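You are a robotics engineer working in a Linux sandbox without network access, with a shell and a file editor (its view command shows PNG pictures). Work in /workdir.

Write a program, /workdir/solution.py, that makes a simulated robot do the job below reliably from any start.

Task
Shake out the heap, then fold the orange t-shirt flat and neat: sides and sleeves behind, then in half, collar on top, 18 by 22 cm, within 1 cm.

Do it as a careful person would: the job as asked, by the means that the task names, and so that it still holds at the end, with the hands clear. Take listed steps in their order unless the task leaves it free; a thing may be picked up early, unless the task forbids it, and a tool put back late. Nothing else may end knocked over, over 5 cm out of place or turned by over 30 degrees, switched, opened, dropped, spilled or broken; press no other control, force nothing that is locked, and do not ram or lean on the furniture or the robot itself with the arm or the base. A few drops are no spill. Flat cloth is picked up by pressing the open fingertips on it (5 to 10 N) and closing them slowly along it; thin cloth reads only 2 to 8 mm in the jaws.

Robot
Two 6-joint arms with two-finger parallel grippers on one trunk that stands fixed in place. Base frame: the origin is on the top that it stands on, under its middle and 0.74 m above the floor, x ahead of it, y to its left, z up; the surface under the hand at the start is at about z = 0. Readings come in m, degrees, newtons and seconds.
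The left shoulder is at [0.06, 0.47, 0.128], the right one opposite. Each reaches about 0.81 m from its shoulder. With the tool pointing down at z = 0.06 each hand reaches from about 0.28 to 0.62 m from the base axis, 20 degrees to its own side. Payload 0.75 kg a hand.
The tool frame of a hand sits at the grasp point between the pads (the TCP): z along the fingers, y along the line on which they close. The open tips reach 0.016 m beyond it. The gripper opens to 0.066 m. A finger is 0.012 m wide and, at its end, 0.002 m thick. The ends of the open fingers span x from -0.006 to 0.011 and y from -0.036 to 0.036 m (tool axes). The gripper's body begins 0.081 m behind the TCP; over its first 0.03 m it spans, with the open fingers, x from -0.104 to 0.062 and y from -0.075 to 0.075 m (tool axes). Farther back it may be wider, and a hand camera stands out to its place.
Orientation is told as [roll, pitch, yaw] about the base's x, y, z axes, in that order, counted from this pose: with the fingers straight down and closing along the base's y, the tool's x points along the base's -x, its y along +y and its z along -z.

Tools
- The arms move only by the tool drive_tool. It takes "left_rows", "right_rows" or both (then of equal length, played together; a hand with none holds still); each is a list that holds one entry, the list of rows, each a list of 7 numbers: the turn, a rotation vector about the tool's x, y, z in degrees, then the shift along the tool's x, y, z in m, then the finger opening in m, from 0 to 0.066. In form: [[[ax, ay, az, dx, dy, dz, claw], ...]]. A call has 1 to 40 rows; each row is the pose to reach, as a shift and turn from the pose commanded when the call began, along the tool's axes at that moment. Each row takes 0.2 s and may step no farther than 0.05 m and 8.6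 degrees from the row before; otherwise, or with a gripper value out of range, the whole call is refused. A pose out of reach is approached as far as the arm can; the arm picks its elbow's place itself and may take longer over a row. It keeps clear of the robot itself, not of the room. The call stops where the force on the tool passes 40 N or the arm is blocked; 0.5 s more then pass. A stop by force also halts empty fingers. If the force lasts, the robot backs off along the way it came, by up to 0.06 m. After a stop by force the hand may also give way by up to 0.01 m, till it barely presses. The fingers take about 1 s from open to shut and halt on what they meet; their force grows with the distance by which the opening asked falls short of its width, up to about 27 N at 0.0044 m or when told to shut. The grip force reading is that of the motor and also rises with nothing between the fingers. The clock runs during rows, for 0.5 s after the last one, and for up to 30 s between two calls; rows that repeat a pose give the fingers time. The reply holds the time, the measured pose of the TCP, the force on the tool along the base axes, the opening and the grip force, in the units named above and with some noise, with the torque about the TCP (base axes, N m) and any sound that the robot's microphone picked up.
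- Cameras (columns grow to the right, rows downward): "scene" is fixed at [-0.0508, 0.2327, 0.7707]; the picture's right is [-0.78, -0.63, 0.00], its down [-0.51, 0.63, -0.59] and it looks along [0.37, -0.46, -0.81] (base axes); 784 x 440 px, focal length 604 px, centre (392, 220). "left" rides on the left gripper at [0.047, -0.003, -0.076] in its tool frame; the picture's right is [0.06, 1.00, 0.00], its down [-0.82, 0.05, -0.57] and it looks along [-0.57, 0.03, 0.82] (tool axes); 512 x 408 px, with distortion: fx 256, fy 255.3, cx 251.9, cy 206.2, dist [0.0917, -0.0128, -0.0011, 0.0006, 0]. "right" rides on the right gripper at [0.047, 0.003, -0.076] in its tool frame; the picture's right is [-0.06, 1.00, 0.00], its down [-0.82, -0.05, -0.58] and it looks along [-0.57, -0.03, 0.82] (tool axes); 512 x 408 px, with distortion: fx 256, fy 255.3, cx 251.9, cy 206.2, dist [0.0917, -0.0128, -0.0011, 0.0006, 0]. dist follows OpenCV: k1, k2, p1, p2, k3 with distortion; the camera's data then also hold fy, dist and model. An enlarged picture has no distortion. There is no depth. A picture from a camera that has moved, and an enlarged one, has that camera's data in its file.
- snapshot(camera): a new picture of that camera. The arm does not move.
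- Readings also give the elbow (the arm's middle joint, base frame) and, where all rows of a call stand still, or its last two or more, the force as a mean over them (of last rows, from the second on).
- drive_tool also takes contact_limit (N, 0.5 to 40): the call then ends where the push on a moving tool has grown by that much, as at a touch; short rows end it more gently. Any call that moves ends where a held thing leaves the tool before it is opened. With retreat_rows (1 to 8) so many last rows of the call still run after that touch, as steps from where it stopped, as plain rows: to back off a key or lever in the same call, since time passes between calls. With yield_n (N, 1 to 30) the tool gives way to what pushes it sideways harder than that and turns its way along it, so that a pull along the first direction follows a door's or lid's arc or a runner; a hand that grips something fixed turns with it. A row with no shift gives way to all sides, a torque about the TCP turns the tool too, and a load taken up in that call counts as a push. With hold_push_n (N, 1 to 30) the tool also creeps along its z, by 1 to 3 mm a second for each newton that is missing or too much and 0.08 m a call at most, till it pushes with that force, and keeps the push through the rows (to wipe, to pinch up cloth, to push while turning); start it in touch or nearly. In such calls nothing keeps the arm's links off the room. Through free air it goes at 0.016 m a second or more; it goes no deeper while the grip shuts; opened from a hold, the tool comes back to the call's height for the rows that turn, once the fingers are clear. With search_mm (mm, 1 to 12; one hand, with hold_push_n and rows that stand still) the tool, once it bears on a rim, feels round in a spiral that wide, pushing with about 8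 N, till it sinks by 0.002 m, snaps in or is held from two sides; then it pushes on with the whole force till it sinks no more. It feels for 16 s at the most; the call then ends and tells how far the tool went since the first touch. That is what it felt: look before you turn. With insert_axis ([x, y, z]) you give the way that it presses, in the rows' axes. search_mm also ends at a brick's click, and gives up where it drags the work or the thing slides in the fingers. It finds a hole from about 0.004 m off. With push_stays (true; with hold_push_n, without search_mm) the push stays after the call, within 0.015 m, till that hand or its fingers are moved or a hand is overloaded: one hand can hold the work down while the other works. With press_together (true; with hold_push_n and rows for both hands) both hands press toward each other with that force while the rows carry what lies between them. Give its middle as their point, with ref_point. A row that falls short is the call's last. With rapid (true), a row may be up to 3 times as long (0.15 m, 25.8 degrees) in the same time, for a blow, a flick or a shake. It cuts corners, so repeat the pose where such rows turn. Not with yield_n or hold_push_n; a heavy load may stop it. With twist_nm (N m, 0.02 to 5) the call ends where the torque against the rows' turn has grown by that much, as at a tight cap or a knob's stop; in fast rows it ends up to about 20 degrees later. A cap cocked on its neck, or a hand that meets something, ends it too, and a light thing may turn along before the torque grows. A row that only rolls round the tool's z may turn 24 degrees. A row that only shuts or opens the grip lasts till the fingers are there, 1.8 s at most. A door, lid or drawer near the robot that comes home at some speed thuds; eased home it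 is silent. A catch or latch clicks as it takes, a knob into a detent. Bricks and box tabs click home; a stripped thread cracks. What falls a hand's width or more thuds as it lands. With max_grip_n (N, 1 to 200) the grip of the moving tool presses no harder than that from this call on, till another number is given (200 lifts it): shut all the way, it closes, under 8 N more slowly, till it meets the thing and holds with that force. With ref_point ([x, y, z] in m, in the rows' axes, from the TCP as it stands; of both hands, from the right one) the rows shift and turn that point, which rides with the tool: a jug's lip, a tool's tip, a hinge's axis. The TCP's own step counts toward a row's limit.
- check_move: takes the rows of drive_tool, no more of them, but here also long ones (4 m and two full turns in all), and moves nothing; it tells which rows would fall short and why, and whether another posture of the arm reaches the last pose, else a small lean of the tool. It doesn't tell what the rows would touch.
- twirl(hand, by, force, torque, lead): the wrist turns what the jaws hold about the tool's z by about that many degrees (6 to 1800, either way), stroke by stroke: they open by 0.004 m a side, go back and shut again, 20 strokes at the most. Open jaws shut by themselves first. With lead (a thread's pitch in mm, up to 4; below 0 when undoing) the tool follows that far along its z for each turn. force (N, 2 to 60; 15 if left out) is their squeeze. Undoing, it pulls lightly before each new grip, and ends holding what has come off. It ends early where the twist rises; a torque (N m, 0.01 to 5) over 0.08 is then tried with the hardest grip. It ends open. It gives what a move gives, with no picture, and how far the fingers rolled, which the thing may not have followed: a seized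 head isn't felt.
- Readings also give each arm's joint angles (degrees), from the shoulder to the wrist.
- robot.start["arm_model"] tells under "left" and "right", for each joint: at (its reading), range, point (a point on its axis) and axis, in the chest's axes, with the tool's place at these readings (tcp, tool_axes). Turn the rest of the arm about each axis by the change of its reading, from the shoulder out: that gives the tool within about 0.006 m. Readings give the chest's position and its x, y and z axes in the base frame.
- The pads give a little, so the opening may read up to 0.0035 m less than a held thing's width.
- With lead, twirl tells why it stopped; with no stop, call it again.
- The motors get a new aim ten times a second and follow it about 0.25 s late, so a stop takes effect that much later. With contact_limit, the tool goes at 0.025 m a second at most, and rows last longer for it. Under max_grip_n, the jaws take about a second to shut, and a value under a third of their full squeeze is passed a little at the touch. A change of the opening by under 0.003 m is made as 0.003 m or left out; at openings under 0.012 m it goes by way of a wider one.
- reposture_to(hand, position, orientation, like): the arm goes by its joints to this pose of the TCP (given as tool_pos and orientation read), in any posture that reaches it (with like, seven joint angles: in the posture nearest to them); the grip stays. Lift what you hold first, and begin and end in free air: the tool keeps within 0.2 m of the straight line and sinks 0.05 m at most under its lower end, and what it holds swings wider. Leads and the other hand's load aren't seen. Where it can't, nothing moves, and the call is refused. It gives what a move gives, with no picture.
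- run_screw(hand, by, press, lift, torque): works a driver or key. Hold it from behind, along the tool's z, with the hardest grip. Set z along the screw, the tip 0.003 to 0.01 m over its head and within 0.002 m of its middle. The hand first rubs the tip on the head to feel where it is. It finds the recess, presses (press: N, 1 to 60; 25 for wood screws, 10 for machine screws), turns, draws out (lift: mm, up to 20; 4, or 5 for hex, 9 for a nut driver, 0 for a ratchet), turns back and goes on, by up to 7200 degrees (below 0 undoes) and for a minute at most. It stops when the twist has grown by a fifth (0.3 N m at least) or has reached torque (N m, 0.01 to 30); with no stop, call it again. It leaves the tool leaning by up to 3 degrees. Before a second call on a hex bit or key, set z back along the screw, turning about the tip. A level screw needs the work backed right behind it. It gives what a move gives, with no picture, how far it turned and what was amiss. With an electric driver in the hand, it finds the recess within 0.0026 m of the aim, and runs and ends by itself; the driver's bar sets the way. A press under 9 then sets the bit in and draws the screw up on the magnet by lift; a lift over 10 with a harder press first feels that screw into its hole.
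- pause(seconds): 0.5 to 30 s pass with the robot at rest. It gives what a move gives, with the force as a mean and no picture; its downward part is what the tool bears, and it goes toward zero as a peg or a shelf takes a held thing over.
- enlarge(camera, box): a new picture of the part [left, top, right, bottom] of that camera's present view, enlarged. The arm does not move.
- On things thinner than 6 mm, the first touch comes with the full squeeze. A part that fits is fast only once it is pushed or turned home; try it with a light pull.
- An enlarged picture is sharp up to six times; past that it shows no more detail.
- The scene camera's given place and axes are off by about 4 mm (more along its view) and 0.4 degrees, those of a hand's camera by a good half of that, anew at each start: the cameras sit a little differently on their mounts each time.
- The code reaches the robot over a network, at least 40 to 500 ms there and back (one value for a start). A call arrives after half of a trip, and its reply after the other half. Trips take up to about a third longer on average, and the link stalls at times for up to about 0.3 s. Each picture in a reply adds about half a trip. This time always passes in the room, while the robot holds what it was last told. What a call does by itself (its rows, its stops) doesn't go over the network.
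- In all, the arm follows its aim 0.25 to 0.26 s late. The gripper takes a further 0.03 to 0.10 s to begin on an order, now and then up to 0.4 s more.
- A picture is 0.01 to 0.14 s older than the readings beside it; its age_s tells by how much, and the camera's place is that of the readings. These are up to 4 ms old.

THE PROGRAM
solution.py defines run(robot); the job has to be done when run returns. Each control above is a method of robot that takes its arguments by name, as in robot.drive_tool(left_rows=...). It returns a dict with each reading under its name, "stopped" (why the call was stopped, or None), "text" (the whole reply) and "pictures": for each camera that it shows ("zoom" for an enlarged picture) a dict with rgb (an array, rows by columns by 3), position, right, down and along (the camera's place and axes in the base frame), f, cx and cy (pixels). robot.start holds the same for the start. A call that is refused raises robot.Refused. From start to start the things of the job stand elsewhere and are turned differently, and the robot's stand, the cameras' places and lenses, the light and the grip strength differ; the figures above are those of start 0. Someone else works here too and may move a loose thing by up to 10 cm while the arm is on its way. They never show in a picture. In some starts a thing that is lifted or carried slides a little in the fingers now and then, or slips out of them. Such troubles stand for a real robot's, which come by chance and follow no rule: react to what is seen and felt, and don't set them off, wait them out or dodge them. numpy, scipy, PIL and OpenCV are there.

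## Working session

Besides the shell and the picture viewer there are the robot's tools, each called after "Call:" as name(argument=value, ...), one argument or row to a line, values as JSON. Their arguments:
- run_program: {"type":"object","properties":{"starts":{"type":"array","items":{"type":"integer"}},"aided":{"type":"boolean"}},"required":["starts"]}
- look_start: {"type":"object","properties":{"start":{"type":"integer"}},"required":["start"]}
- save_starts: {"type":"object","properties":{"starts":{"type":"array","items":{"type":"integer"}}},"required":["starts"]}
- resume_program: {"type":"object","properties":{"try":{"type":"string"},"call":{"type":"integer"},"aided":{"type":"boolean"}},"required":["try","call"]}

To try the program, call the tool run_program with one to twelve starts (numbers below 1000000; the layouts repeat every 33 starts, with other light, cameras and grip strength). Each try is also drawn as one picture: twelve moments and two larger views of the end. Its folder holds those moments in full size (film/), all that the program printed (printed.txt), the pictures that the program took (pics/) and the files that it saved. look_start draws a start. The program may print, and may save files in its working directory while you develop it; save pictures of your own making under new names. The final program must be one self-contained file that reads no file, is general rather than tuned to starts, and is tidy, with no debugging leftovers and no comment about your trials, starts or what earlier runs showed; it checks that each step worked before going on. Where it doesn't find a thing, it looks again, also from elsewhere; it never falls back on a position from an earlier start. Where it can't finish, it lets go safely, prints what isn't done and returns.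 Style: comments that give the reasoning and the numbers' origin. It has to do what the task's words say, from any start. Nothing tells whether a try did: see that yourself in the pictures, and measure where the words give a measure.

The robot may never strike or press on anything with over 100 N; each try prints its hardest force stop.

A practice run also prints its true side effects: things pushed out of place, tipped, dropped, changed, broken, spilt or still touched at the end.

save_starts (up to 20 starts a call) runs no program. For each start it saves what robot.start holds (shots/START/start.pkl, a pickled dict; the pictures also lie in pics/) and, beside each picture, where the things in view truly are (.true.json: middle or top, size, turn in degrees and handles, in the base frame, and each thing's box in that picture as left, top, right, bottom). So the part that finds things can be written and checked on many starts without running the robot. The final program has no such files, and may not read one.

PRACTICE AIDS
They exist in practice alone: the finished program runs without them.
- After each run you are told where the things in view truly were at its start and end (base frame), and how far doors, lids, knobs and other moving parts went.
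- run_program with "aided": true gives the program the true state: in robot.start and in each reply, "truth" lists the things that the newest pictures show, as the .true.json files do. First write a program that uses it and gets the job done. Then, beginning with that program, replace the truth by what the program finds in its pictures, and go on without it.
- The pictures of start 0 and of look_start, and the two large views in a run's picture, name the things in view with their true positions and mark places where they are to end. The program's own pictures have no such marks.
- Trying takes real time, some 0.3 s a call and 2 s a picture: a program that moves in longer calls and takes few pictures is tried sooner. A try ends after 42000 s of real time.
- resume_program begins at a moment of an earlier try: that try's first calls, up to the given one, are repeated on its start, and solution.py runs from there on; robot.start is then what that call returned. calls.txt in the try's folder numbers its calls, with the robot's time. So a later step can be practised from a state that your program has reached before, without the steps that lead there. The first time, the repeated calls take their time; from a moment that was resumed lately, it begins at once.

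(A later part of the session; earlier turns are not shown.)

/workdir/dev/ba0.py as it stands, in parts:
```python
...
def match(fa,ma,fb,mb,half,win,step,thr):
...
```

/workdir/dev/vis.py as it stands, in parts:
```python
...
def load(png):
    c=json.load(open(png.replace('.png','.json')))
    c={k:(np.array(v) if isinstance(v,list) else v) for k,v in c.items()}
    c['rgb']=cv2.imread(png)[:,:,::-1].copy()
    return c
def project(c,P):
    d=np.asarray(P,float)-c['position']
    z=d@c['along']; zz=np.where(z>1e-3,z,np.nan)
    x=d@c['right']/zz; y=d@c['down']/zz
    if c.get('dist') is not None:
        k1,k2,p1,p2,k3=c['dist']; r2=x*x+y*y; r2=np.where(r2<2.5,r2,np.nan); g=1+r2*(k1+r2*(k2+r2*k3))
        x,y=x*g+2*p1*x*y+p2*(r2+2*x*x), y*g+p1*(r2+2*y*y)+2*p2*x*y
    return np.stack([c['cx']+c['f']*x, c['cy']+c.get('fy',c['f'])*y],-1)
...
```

View /tmp/m.png

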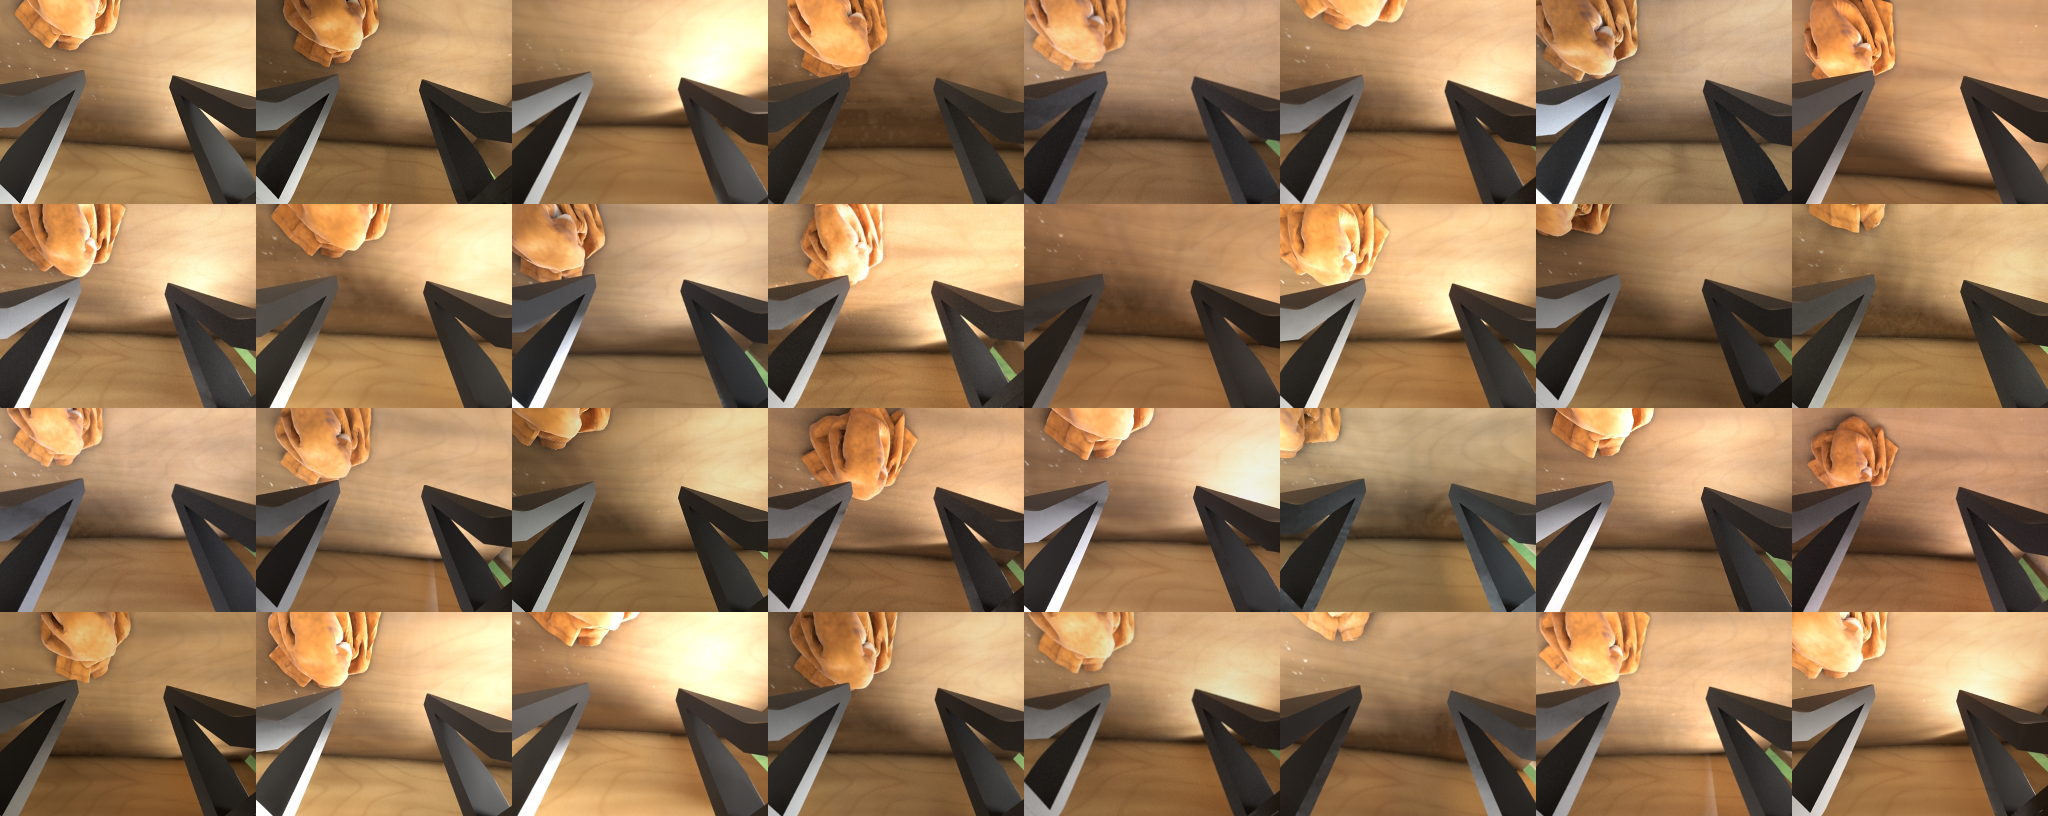

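```bash
mkdir -p /workdir/src && cd /workdir && cat > src/a_kin.py <<'EOF'
import cv2
import numpy as np
from scipy import ndimage

SIDES = ("left", "right")
SIGN = {"left": 1.0, "right": -1.0}       # the side of the base's y axis that an arm stands on
JOINTS = [0, 1, 3, 4, 5, 6]               # the third of the seven listed joints is a dummy
TIP = 0.016                               # the fingertips reach this far beyond the TCP
WIDE = 0.066                              # the fingers' full opening
UP = np.array([0.0, 0.0, 1.0])


class Unfinished(Exception):
    """The job cannot be taken further; the text says what is missing."""


# ---------------------------------------------------------------- geometry

def unit(v):
    v = np.asarray(v, float)
    return v / max(np.linalg.norm(v), 1e-12)


def rotation(vector):
    return cv2.Rodrigues(np.asarray(vector, float))[0]


def rotation_vector(R):
    return cv2.Rodrigues(np.ascontiguousarray(R))[0].ravel()


def pose(position, R):
    T = np.eye(4)
    T[:3, :3], T[:3, 3] = R, position
    return T


def attitude(roll, pitch, yaw):
    """Tool axes for an orientation as the robot tells it, in degrees."""
    a, b, c = np.radians([roll, pitch, yaw])
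    return rotation([0, 0, c]) @ rotation([0, b, 0]) @ rotation([a, 0, 0]) @ np.diag([-1.0, 1.0, -1.0])


def gap(A, B):
    """Distance (m) and angle (degrees) between two poses."""
    turn = rotation_vector(A[:3, :3].T @ B[:3, :3])
    return np.linalg.norm(A[:3, 3] - B[:3, 3]), np.degrees(np.linalg.norm(turn))


def between(A, B, share):
    turn = rotation_vector(A[:3, :3].T @ B[:3, :3])
    return pose(A[:3, 3] + share * (B[:3, 3] - A[:3, 3]), A[:3, :3] @ rotation(share * turn))


class Arm:
    """One arm's kinematics from robot.start. Joint angles are in radians.

    `offset` is what the true joint angles have beyond the readings; Calibration finds it.
    """

    def __init__(self, start, side):
        model, chest = start["arm_model"][side], np.array(start["chest position"])
        self.rest = np.radians(model["at"])[JOINTS]
        self.points = np.array(model["point"])[JOINTS] + chest
        self.axes = np.array([unit(a) for a in np.array(model["axis"])[JOINTS]])
        u, _, vt = np.linalg.svd(np.array(model["tool_axes"]).T)
        self.tool = pose(np.array(model["tcp"]) + chest, u @ vt)
        self.shoulder = self.points[1]
        self.offset = np.zeros(6)
        # Keep 3 degrees off the joints' ends, and the elbow bent by 20 degrees or more:
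        # it is straight at 11, where a small step of the tool needs a large one of the joints.
        self.low, self.high = np.radians(np.array(model["range"])[JOINTS] + [3.0, -3.0]).T
        self.low[2] = np.radians(20.0)

    def chain(self, q):
        """The tool's pose, and each joint's point and axis."""
        T, points, axes = np.eye(4), np.empty((6, 3)), np.empty((6, 3))
        for j in range(6):
            points[j] = T[:3, :3] @ self.points[j] + T[:3, 3]
            axes[j] = T[:3, :3] @ self.axes[j]
            R = rotation(self.axes[j] * (q[j] - self.rest[j]))
            T = T @ pose(self.points[j] - R @ self.points[j], R)
        return T @ self.tool, points, axes

    def read_pose(self, q):
        return self.chain(q)[0]

    def true_pose(self, q):
        return self.chain(q + self.offset)[0]

    def solve(self, goal, q, true=True):
        """Joint readings near q that put the tool at goal, or None if it is out of reach."""
        offset = self.offset if true else 0.0
        for _ in range(40):
            T, points, axes = self.chain(q + offset)
            error = np.r_[goal[:3, 3] - T[:3, 3], 0.2 * rotation_vector(goal[:3, :3] @ T[:3, :3].T)]
            if np.linalg.norm(error) < 2e-4:
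                return q
            J = np.vstack([np.cross(axes, T[:3, 3] - points).T, 0.2 * axes.T])
            step = np.linalg.solve(J.T @ J + 2e-5 * np.eye(6), J.T @ error)
            q = np.clip(q + step * min(1.0, 0.4 / np.abs(step).max()), self.low, self.high)
        return None

    def reach(self, goal):
        """Joint readings for goal in the usual posture (elbow up, wrist bent down), or None."""
        out = goal[:2, 3] - self.shoulder[:2]
        handed = -np.sign(self.axes[0][2])            # 1 where the waist turns clockwise
        waist = -handed * np.arctan2(out[1], out[0])
        yaw = np.arctan2(-goal[0, 1], goal[1, 1])
        roll = (waist + handed * yaw + np.pi) % (2 * np.pi) - np.pi
        return self.solve(goal, np.clip([waist, 0.2, 1.4, 0.0, 1.3, roll], self.low, self.high))
EOF
cat > src/b_cal.py <<'EOF'


# ---------------------------------------------------------------- pictures

class Grid:
    """A map of the table top: rows run along -x, columns along -y."""

    def __init__(self, cell, x=(0.03, 0.63), y=(-0.42, 0.42)):
        self.cell, self.corner = cell, np.array([x[1], y[1]])
        self.shape = (round((x[1] - x[0]) / cell), round((y[1] - y[0]) / cell))
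        self.xy = self.place(np.moveaxis(np.indices(self.shape), 0, -1))

    def place(self, index):
        return self.corner - self.cell * np.asarray(index, float)

    def index(self, xy):
        return (self.corner - np.asarray(xy, float)) / self.cell

    def at(self, image, xy):
        index = np.moveaxis(self.index(xy), -1, 0)
        return ndimage.map_coordinates(image.astype(np.float32), index.reshape(2, -1), order=1).reshape(index.shape[1:])


def disc(radius):
    size = 2 * max(1, round(radius)) + 1
    return cv2.getStructuringElement(cv2.MORPH_ELLIPSE, (size, size))


def blur(image, sigma, weight=None):
    if weight is None:
        return cv2.GaussianBlur(image.astype(np.float32), (0, 0), sigma)
    return blur(image * weight, sigma) / (blur(weight, sigma) + 1e-6)


class View:
    """One picture, with its camera's place as read and as calibrated."""

    def __init__(self, camera, picture, q=None):
        self.camera, self.q = camera, q
        self.rgb = np.asarray(picture["rgb"], np.float32)
        self.focal = np.array([picture["f"], picture.get("fy", picture["f"])])
        self.centre = np.array([picture["cx"], picture["cy"]])
        self.dist = np.array(picture["dist"] if picture.get("dist") is not None else np.zeros(5), float)
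        u, _, vt = np.linalg.svd(np.array([picture[k] for k in ("right", "down", "along")]).T)
        self.read = pose(picture["position"], u @ vt)
        self.true = self.read.copy()
        self.own = np.zeros(6)                  # this view's small turn and shift beyond the arm's offsets
        self.clear = np.ones(self.rgb.shape[:2], np.uint8)

    def mask_fingers(self, tool):
        """Each open finger covers a wedge from its tip down to a corner of the picture."""
        for side in (-1, 1):
            tip = self.pixel(tool[:3, :3] @ [0.008, side * 0.030, TIP + 0.003] + tool[:3, 3], self.read)
            wedge = np.array([[0, -8], [300, 12], [300, 400], [105, 400], [-3, 30]]) * [side, 1] + tip
            cv2.fillPoly(self.clear, [np.round(wedge).astype(np.int32)], 0)

    def pixel(self, points, T=None):
        T = self.true if T is None else T
        local = (np.asarray(points, np.float32) - T[:3, 3].astype(np.float32)) @ T[:3, :3].astype(np.float32)
        depth = np.maximum(local[..., 2], 1e-3)
        x, y = np.clip(local[..., 0] / depth, -1.5, 1.5), np.clip(local[..., 1] / depth, -1.5, 1.5)
        k1, k2, p1, p2, k3 = self.dist.astype(np.float32)
        r2 = x * x + y * y
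        bend = 1 + r2 * (k1 + r2 * (k2 + r2 * k3))
        bent = np.stack([x * bend + 2 * p1 * x * y + p2 * (r2 + 2 * x * x),
                         y * bend + p1 * (r2 + 2 * y * y) + 2 * p2 * x * y], -1)
        return (self.centre - 0.5 + self.focal * bent).astype(np.float32)

    def rays(self, points):
        """Directions, in the camera's axes, in which it sees these points."""
        return (points - self.true[:3, 3]) @ self.true[:3, :3]

    def on_table(self, grid, height=0.0):
        """The picture laid on the map at that height (one or one a cell), and where it is usable."""
        uv = self.pixel(np.dstack([grid.xy, np.broadcast_to(height, grid.shape)]))
        rgb = cv2.remap(self.rgb, uv, None, cv2.INTER_LINEAR, borderMode=cv2.BORDER_REPLICATE)
        return rgb, cv2.remap(self.clear, uv, None, cv2.INTER_NEAREST) > 0


def redness(rgb):
    """log(red / blue): about 0.7 on the wood, 1.2 on the shirt and 0 on the robot."""
    return np.log((rgb[..., 0] + 3) / (rgb[..., 2] + 3))


def texture(rgb, usable, cell):
    """Detail between 1.5 and 6 mm (weave, grain, crumbs, seams) at an even contrast."""
    robot = (blur(redness(rgb), 1.0) < 0.25) & (rgb[..., 1] < 215)
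    robot = cv2.morphologyEx(robot.astype(np.uint8), cv2.MORPH_OPEN, disc(0.004 / cell))
    weight = cv2.erode((usable & (robot == 0)).astype(np.uint8), disc(0.005 / cell)).astype(np.float32)
    light = np.log(rgb[..., 1] + 10)
    fine = max(0.0013, 0.8 * cell) / cell
    detail = blur(light, fine, weight) - blur(light, 4 * fine, weight)
    return weight * detail / np.sqrt(blur(detail ** 2, 5 * fine, weight) + 0.004 ** 2), weight


def orange_blob(view, grid):
    """The largest patch that is clearly redder than the wood round it, or None."""
    rgb, usable = view.on_table(grid)
    red = blur(redness(rgb), 1.0)
    usable = usable & (red > 0.1)
    if usable.sum() * grid.cell ** 2 < 0.05:
        return None
    terms = np.dstack([np.ones(grid.shape), grid.xy, blur(np.log(rgb[..., 1] + 10), 0.03 / grid.cell, usable)])
    wood = usable
    for _ in range(4):
        over = red - terms @ np.linalg.lstsq(terms[wood], red[wood], rcond=None)[0]
        wood = usable & (over < 0.1) & (over > -0.2)
    blob = cv2.morphologyEx((usable & (over > 0.25)).astype(np.uint8), cv2.MORPH_OPEN, disc(1))
    labels, count = ndimage.label(cv2.morphologyEx(blob, cv2.MORPH_CLOSE, disc(0.02 / grid.cell)))
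    if count == 0:
        return None
    blob = ndimage.binary_fill_holes(labels == 1 + np.argmax(np.bincount(labels.ravel())[1:]))
    return blob if blob.sum() * grid.cell ** 2 > 0.004 else None


# ---------------------------------------------------------------- calibration

class Calibration:
    """Finds the joints' offsets and the cameras' seats from pictures of the same table.

    The readings put a hand's camera up to 6 degrees wrong, or 5 cm on the table. A constant offset
    in each joint explains nearly all of it, and all views must agree on where the wood's grain lies.
    Unknowns: for each hand 6 offsets and its camera's turn and shift; then the scene camera's.
    """

    FIRST = {"left": 0, "right": 12, "scene": 24}
    OWN = np.r_[np.radians([0.15] * 3), [0.0005] * 3]       # play that differs from view to view

    def __init__(self, arms):
        self.arms = arms
        # The spreads are the robot's stated errors. The joints that lift the arm can be off by
        # little, or the fingertips would be centimetres off rather than millimetres.
        hand = np.r_[np.radians([2.5, 1.0, 1.0, 5.0, 2.0, 3.0]), np.radians([0.2] * 3), [0.0016] * 3]
        scene = np.r_[np.radians([0.35] * 3), [0.004, 0.004, 0.008]]
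        self.mean = np.zeros(30)
        self.information = np.diag(np.r_[hand, hand, scene] ** -2.0)

    def place(self, view, x=None):
        """Sets the view's true pose; returns how it turns and shifts with each unknown."""
        x = self.mean if x is None else x
        first, T, slope = self.FIRST[view.camera], view.read, np.zeros((6, 30))
        if view.camera != "scene":
            arm = self.arms[view.camera]
            tool, points, axes = arm.chain(view.q + x[first:first + 6])
            T = tool @ np.linalg.inv(arm.read_pose(view.q)) @ T
            slope[:, first:first + 6] = np.vstack([axes.T, np.cross(axes, T[:3, 3] - points).T])
            first += 6
        slope[:3, first:first + 3] = slope[3:, first + 3:first + 6] = T[:3, :3]
        T = T @ pose(x[first + 3:first + 6], rotation(x[first:first + 3]))
        view.true = pose(T[:3, 3] + view.own[3:], rotation(view.own[:3]) @ T[:3, :3])
        return slope

    def adjust(self, views, matches, x):
        """Least squares, robust to wrong matches. Returns the unknowns and their information.

        A match is (view a, view b, rays in a, rays in b, height, its doubt, covariance on the map).
        """
        size = 30 + 6 * len(views)
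        prior = np.zeros((size, size))
        prior[:30, :30] = self.information
        prior[30:, 30:] = np.diag(np.tile(self.OWN, len(views)) ** -2.0)
        for width in (6.0, 3.0, 2.0, 1.5, 1.5):
            slopes = np.zeros((len(views), 6, size))
            for k, view in enumerate(views):
                slopes[k, :, :30] = self.place(view, x)
                slopes[k, :, 30 + 6 * k:36 + 6 * k] = np.eye(6)
            H = prior.copy()
            g = prior @ np.concatenate([x - self.mean] + [view.own for view in views])
            for a, b, rays_a, rays_b, height, doubt, covariance in matches:
                (spot_a, lean_a, J_a), (spot_b, lean_b, J_b) = (
                    self.footprint(views[a], rays_a, height), self.footprint(views[b], rays_b, height))
                parallax = (lean_a - lean_b) * doubt[:, None]
                W = np.linalg.inv(covariance + parallax[:, :, None] * parallax[:, None, :])
                miss, J = spot_a - spot_b, np.concatenate([J_a, -J_b], 2)
                W /= (1 + np.einsum("ni,nij,nj->n", miss, W, miss) / width ** 2)[:, None, None]
                both, JW = np.vstack([slopes[a], slopes[b]]), np.einsum("nik,nij->njk", J, W)
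                H += both.T @ np.einsum("njk,njl->kl", JW, J) @ both
                g += both.T @ np.einsum("njk,nj->k", JW, miss)
            step = -np.linalg.solve(H, g)
            x = x + step[:30]
            for k, view in enumerate(views):
                view.own = view.own + step[30 + 6 * k:36 + 6 * k]
        for view in views:
            self.place(view, x)
        return x, np.linalg.inv(np.linalg.inv(H)[:30, :30])

    @staticmethod
    def footprint(view, rays, height):
        """Where rays meet a height, their lean, and how that spot moves with the camera."""
        rays = rays @ view.true[:3, :3].T
        arm = rays * ((height - view.true[2, 3]) / rays[:, 2])[:, None]
        lean = rays[:, :2] / rays[:, 2:]
        flatten = np.concatenate([np.broadcast_to(np.eye(2), (len(rays), 2, 2)), -lean[:, :, None]], 2)
        return view.true[:2, 3] + arm[:, :2], lean, np.concatenate([np.cross(arm[:, None], flatten), flatten], 2)

    def blob_matches(self, views):
        """The heap's middle as one rough point that all views share, about 4 cm up."""
        grid, rays = Grid(0.004, (-0.02, 0.62)), {}
        for k, view in enumerate(views):
            blob = orange_blob(view, grid)
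            if blob is not None and view.on_table(grid)[1][ndimage.binary_dilation(blob, iterations=2)].mean() > 0.97:
                rays[k] = view.rays(np.r_[grid.xy[blob].mean(0), 0.0][None])
        doubt = np.eye(2)[None] * 0.012 ** 2 * max(1, len(rays) / 2)
        return [(a, b, rays[a], rays[b], np.array([0.04]), np.array([0.01]), doubt) for a in rays for b in rays if a < b]

    def patch_matches(self, views, cell, search, cloth):
        """Matches patches of grain or weave between all pairs of views; cloth tells where that lies."""
        grid = Grid(cell, (0.04, 0.58))
        maps = [texture(*view.on_table(grid), cell) for view in views]
        half, span = 11, round(search / cell)
        full = [cv2.blur(weight, (2 * half + 1,) * 2) for _, weight in maps]
        rim = half + span
        spots = np.mgrid[rim:grid.shape[0] - rim:2 * half, rim:grid.shape[1] - rim:2 * half].reshape(2, -1).T
        matches = []
        for a in range(len(views)):
            for b in range(a + 1, len(views)):
                found = []
                for r, c in spots[(full[a][tuple(spots.T)] > 0.95) & (full[b][tuple(spots.T)] > 0.8)]:
                    score = cv2.matchTemplate(maps[b][0][r - rim:r + rim + 1, c - rim:c + rim + 1],
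                                              maps[a][0][r - half:r + half + 1, c - half:c + half + 1],
                                              cv2.TM_CCORR_NORMED)
                    peak = sharp_peak(score)
                    if peak is not None:
                        found.append((r, c, *(peak[0] - span), *peak[1].ravel()))
                if found:
                    found = np.array(found)
                    here, there = grid.place(found[:, :2]), grid.place(found[:, :2] + found[:, 2:4])
                    on_cloth = cloth(here) | cloth(there)
                    matches.append((a, b, views[a].rays(np.c_[here, np.zeros(len(here))]),
                                    views[b].rays(np.c_[there, np.zeros(len(here))]),
                                    np.where(on_cloth, 0.008, 0.0), np.where(on_cloth, 0.03, 0.0003),
                                    found[:, 4:].reshape(-1, 2, 2) * cell ** 2 * len(views) / 2))
        return matches

    def update(self, views, first):
        """Registers the views of one look and keeps what they tell. Returns the number of matches."""
        x = self.mean
        for view in views:
            self.place(view)
        rough = self.blob_matches(views) if first else []
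        if rough:
            x, _ = self.adjust(views, rough, x)
        levels = [(0.003, 0.036), (0.003, 0.018), (0.002, 0.010)] if first else []
        for cell, search in levels + [(0.0015, 0.006)]:
            grid = Grid(0.004)
            blobs = [blob for blob in (orange_blob(view, grid) for view in views) if blob is not None]
            near = cv2.dilate((sum(blobs, np.zeros(grid.shape)) >= 2).astype(np.uint8), disc(4))
            matches = self.patch_matches(views, cell, search, lambda xy: grid.at(near, xy) > 0.5)
            x, information = self.adjust(views, matches + (rough if search > 0.015 else []), x)
        self.mean, self.information = x, information
        for side, arm in self.arms.items():
            arm.offset = x[self.FIRST[side]:self.FIRST[side] + 6].copy()
        return sum(len(match[2]) for match in matches)


def sharp_peak(score):
    """The best match to a fraction of a cell, with its covariance; grain fixes one direction only."""
    r, c = np.unravel_index(np.argmax(score), score.shape)
    if not (0 < r < len(score) - 1 and 0 < c < score.shape[1] - 1 and 0.45 < score[r, c] < 0.999):
        return None
    s = score[r - 1:r + 2, c - 1:c + 2].astype(float)
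    mixed = (s[0, 2] + s[2, 0] - s[0, 0] - s[2, 2]) / 4
    a, d = 2 * s[1, 1] - s[0, 1] - s[2, 1] + 0.002, 2 * s[1, 1] - s[1, 0] - s[1, 2] + 0.002
    if a * d - mixed ** 2 < 1e-5:
        return None
    spread = np.array([[d, -mixed], [-mixed, a]]) / (a * d - mixed ** 2)
    shift = np.clip(spread @ [s[2, 1] - s[0, 1], s[1, 2] - s[1, 0]] / 2, -1, 1)
    return shift + [r, c], spread * 0.06 * (1.1 - s[1, 1]) + 0.02 * np.eye(2)
EOF
cat > dev/lib.py <<'EOF'
import glob, sys, pickle, time
sys.path.insert(0,'/workdir/dev')
for _f in sorted(glob.glob('/workdir/src/*.py')): exec(compile(open(_f).read(),_f,'exec'))
from vis import grid as tile
np.set_printoptions(precision=3,suppress=True,linewidth=190)
def mkview(d):
    h=d['cam']
    if h=='scene': return View(h,d['pic'])
    v=View(h,d['pic'],np.radians(d['read'][h+'_joint angles'])[JOINTS]); v.mask_fingers(pose(d['read'][h+'_tool_pos'],attitude(*d['read'][h+'_orientation']))); return v
def u8(a): return np.clip(a,0,255).astype(np.uint8)
def cm(v,lo,hi): return cv2.applyColorMap(u8((np.nan_to_num(v,nan=lo)-lo)/(hi-lo)*255),cv2.COLORMAP_TURBO)[:,:,::-1].copy()
EOF
cat > /tmp/t.py <<'EOF'
import sys; sys.path.insert(0,'/workdir/dev')
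from lib import *
ims=[]
for s in (1,2,13,21):
    st,D,M=pickle.load(open(f'/workdir/runs/010_start{s}/calib.pkl','rb'))
    arms={h:Arm(st,h) for h in SIDES}; cal=Calibration(arms)
    V=[mkview(d) for d in D[:9]]
    t=time.time(); n=cal.update(V,True); print(s,n,time.time()-t)
    sd=np.sqrt(np.diag(np.linalg.inv(cal.information)))
    for h in SIDES: f=cal.FIRST[h]; print(np.degrees(cal.mean[f:f+6]),np.degrees(sd[f:f+6]),cal.mean[f+9:f+12]*1000)
    print(np.degrees(cal.mean[24:27]),cal.mean[27:]*1000, 'own',np.degrees(np.abs([v.own[:3] for v in V]).max()))
    g=Grid(0.0015); T=[texture(*v.on_table(g),g.cell) for v in V]
    ims.append(u8(128+70*sum(t for t,w in T)/(sum(w for t,w in T)+1e-3)))
    if s==1: 
        for k in(3,4): ims.append(u8(V[k].rgb*(0.5+0.5*V[k].clear[...,None])))
tile(ims,3)
EOF
python3 /tmp/t.py
```

```text
1 2165 3.2706758975982666
[ 0.074 -0.146 -0.184 -0.216  0.226  4.464] [0.17  0.169 0.313 0.184 0.269 0.272] [-0.267 -0.146  0.033]
[ 0.601  0.219 -0.198 -2.434 -0.21   1.635] [0.164 0.166 0.311 0.183 0.268 0.266] [ 0.038 -0.243  1.236]
[ 0.259 -0.032  0.16 ] [-0.994 -2.548  0.66 ] own 0.15637965330782497
2 2541 2.851351737976074
[ 0.841 -0.18   0.324 -2.633 -0.986  0.007] [0.172 0.18  0.32  0.182 0.274 0.267] [1.807 0.067 1.923]
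[-0.804 -0.593  0.101  2.93  -1.192 -4.306] [0.168 0.169 0.313 0.181 0.267 0.271] [-0.919  0.049  1.556]
[ 0.086 -0.012 -0.199] [-0.867 -7.708  8.376] own 0.1017206778600264
13 2758 3.0184640884399414
[ 1.466  0.25  -0.228 -2.614 -1.318 -0.95 ] [0.164 0.166 0.312 0.182 0.269 0.265] [-0.264 -1.981  0.86 ]
[-1.437 -0.411 -0.008  2.994  1.662 -4.254] [0.163 0.166 0.31  0.183 0.257 0.271] [1.465 0.639 2.16 ]
[-0.376  0.37   0.409] [-2.404  0.264 -3.098] own 0.16421645570635074
21 2642 3.7088067531585693
[ 1.016  0.085  0.458 -2.193  0.145  1.47 ] [0.169 0.165 0.313 0.182 0.273 0.272] [-1.974 -0.443 -0.751]
[-0.34   0.117  0.446  0.728  0.865  3.592] [0.164 0.154 0.292 0.181 0.258 0.265] [ 1.109 -1.364  2.501]
[-0.144 -0.303  0.281] [-0.113  1.619 -8.598] own 0.16416889073011162
```

View /tmp/m.png

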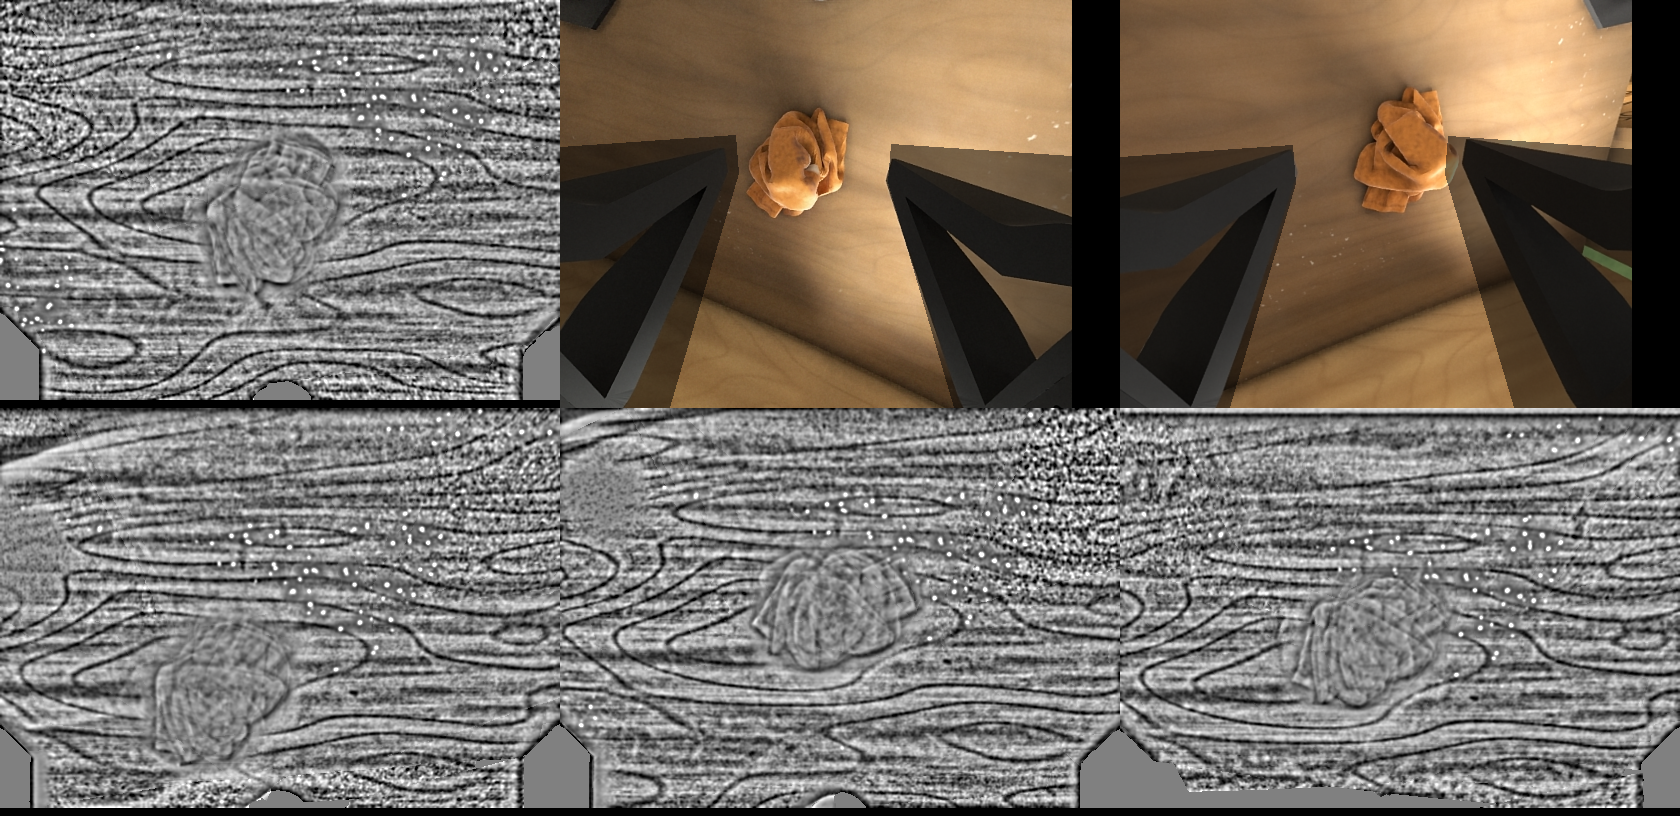

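```bash
cd /workdir; ls; ls dev src runs; cat src/a_kin.py
```

```text
dev
pics
runs
shots
solution.py
src
start0
dev:
ba0.py
ba1.py
ba2.py
base0.py
kin.py
lib.py
mont.py
views.py
vis.py

runs:
002_start1
004_start0
005_start0
006_start0
007_start0
008_start0
009_start0
010_start1
010_start13
010_start2
010_start21

src:
a_kin.py
b_cal.py
import cv2
import numpy as np
from scipy import ndimage

SIDES = ("left", "right")
SIGN = {"left": 1.0, "right": -1.0}       # the side of the base's y axis that an arm stands on
JOINTS = [0, 1, 3, 4, 5, 6]               # the third of the seven listed joints is a dummy
TIP = 0.016                               # the fingertips reach this far beyond the TCP
WIDE = 0.066                              # the fingers' full opening
UP = np.array([0.0, 0.0, 1.0])


class Unfinished(Exception):
    """The job cannot be taken further; the text says what is missing."""


# ---------------------------------------------------------------- geometry

def unit(v):
    v = np.asarray(v, float)
    return v / max(np.linalg.norm(v), 1e-12)


def rotation(vector):
    return cv2.Rodrigues(np.asarray(vector, float))[0]


def rotation_vector(R):
    return cv2.Rodrigues(np.ascontiguousarray(R))[0].ravel()


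def pose(position, R):
    T = np.eye(4)
    T[:3, :3], T[:3, 3] = R, position
    return T


def attitude(roll, pitch, yaw):
    """Tool axes for an orientation as the robot tells it, in degrees."""
    a, b, c = np.radians([roll, pitch, yaw])
    return rotation([0, 0, c]) @ rotation([0, b, 0]) @ rotation([a, 0, 0]) @ np.diag([-1.0, 1.0, -1.0])


def gap(A, B):
    """Distance (m) and angle (degrees) between two poses."""
    turn = rotation_vector(A[:3, :3].T @ B[:3, :3])
    return np.linalg.norm(A[:3, 3] - B[:3, 3]), np.degrees(np.linalg.norm(turn))


def between(A, B, share):
    turn = rotation_vector(A[:3, :3].T @ B[:3, :3])
    return pose(A[:3, 3] + share * (B[:3, 3] - A[:3, 3]), A[:3, :3] @ rotation(share * turn))


class Arm:
    """One arm's kinematics from robot.start. Joint angles are in radians.

    `offset` is what the true joint angles have beyond the readings; Calibration finds it.
    """

    def __init__(self, start, side):
        model, chest = start["arm_model"][side], np.array(start["chest position"])
        self.rest = np.radians(model["at"])[JOINTS]
        self.points = np.array(model["point"])[JOINTS] + chest
        self.axes = np.array([unit(a) for a in np.array(model["axis"])[JOINTS]])
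        u, _, vt = np.linalg.svd(np.array(model["tool_axes"]).T)
        self.tool = pose(np.array(model["tcp"]) + chest, u @ vt)
        self.shoulder = self.points[1]
        self.offset = np.zeros(6)
        # Keep 3 degrees off the joints' ends, and the elbow bent by 20 degrees or more:
        # it is straight at 11, where a small step of the tool needs a large one of the joints.
        self.low, self.high = np.radians(np.array(model["range"])[JOINTS] + [3.0, -3.0]).T
        self.low[2] = np.radians(20.0)

    def chain(self, q):
        """The tool's pose, and each joint's point and axis."""
        T, points, axes = np.eye(4), np.empty((6, 3)), np.empty((6, 3))
        for j in range(6):
            points[j] = T[:3, :3] @ self.points[j] + T[:3, 3]
            axes[j] = T[:3, :3] @ self.axes[j]
            R = rotation(self.axes[j] * (q[j] - self.rest[j]))
            T = T @ pose(self.points[j] - R @ self.points[j], R)
        return T @ self.tool, points, axes

    def read_pose(self, q):
        return self.chain(q)[0]

    def true_pose(self, q):
        return self.chain(q + self.offset)[0]

    def solve(self, goal, q, true=True):
        """Joint readings near q that put the tool at goal, or None if it is out of reach."""
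        offset = self.offset if true else 0.0
        for _ in range(40):
            T, points, axes = self.chain(q + offset)
            error = np.r_[goal[:3, 3] - T[:3, 3], 0.2 * rotation_vector(goal[:3, :3] @ T[:3, :3].T)]
            if np.linalg.norm(error) < 2e-4:
                return q
            J = np.vstack([np.cross(axes, T[:3, 3] - points).T, 0.2 * axes.T])
            step = np.linalg.solve(J.T @ J + 2e-5 * np.eye(6), J.T @ error)
            q = np.clip(q + step * min(1.0, 0.4 / np.abs(step).max()), self.low, self.high)
        return None

    def reach(self, goal):
        """Joint readings for goal in the usual posture (elbow up, wrist bent down), or None."""
        out = goal[:2, 3] - self.shoulder[:2]
        handed = -np.sign(self.axes[0][2])            # 1 where the waist turns clockwise
        waist = -handed * np.arctan2(out[1], out[0])
        yaw = np.arctan2(-goal[0, 1], goal[1, 1])
        roll = (waist + handed * yaw + np.pi) % (2 * np.pi) - np.pi
        return self.solve(goal, np.clip([waist, 0.2, 1.4, 0.0, 1.3, roll], self.low, self.high))
```

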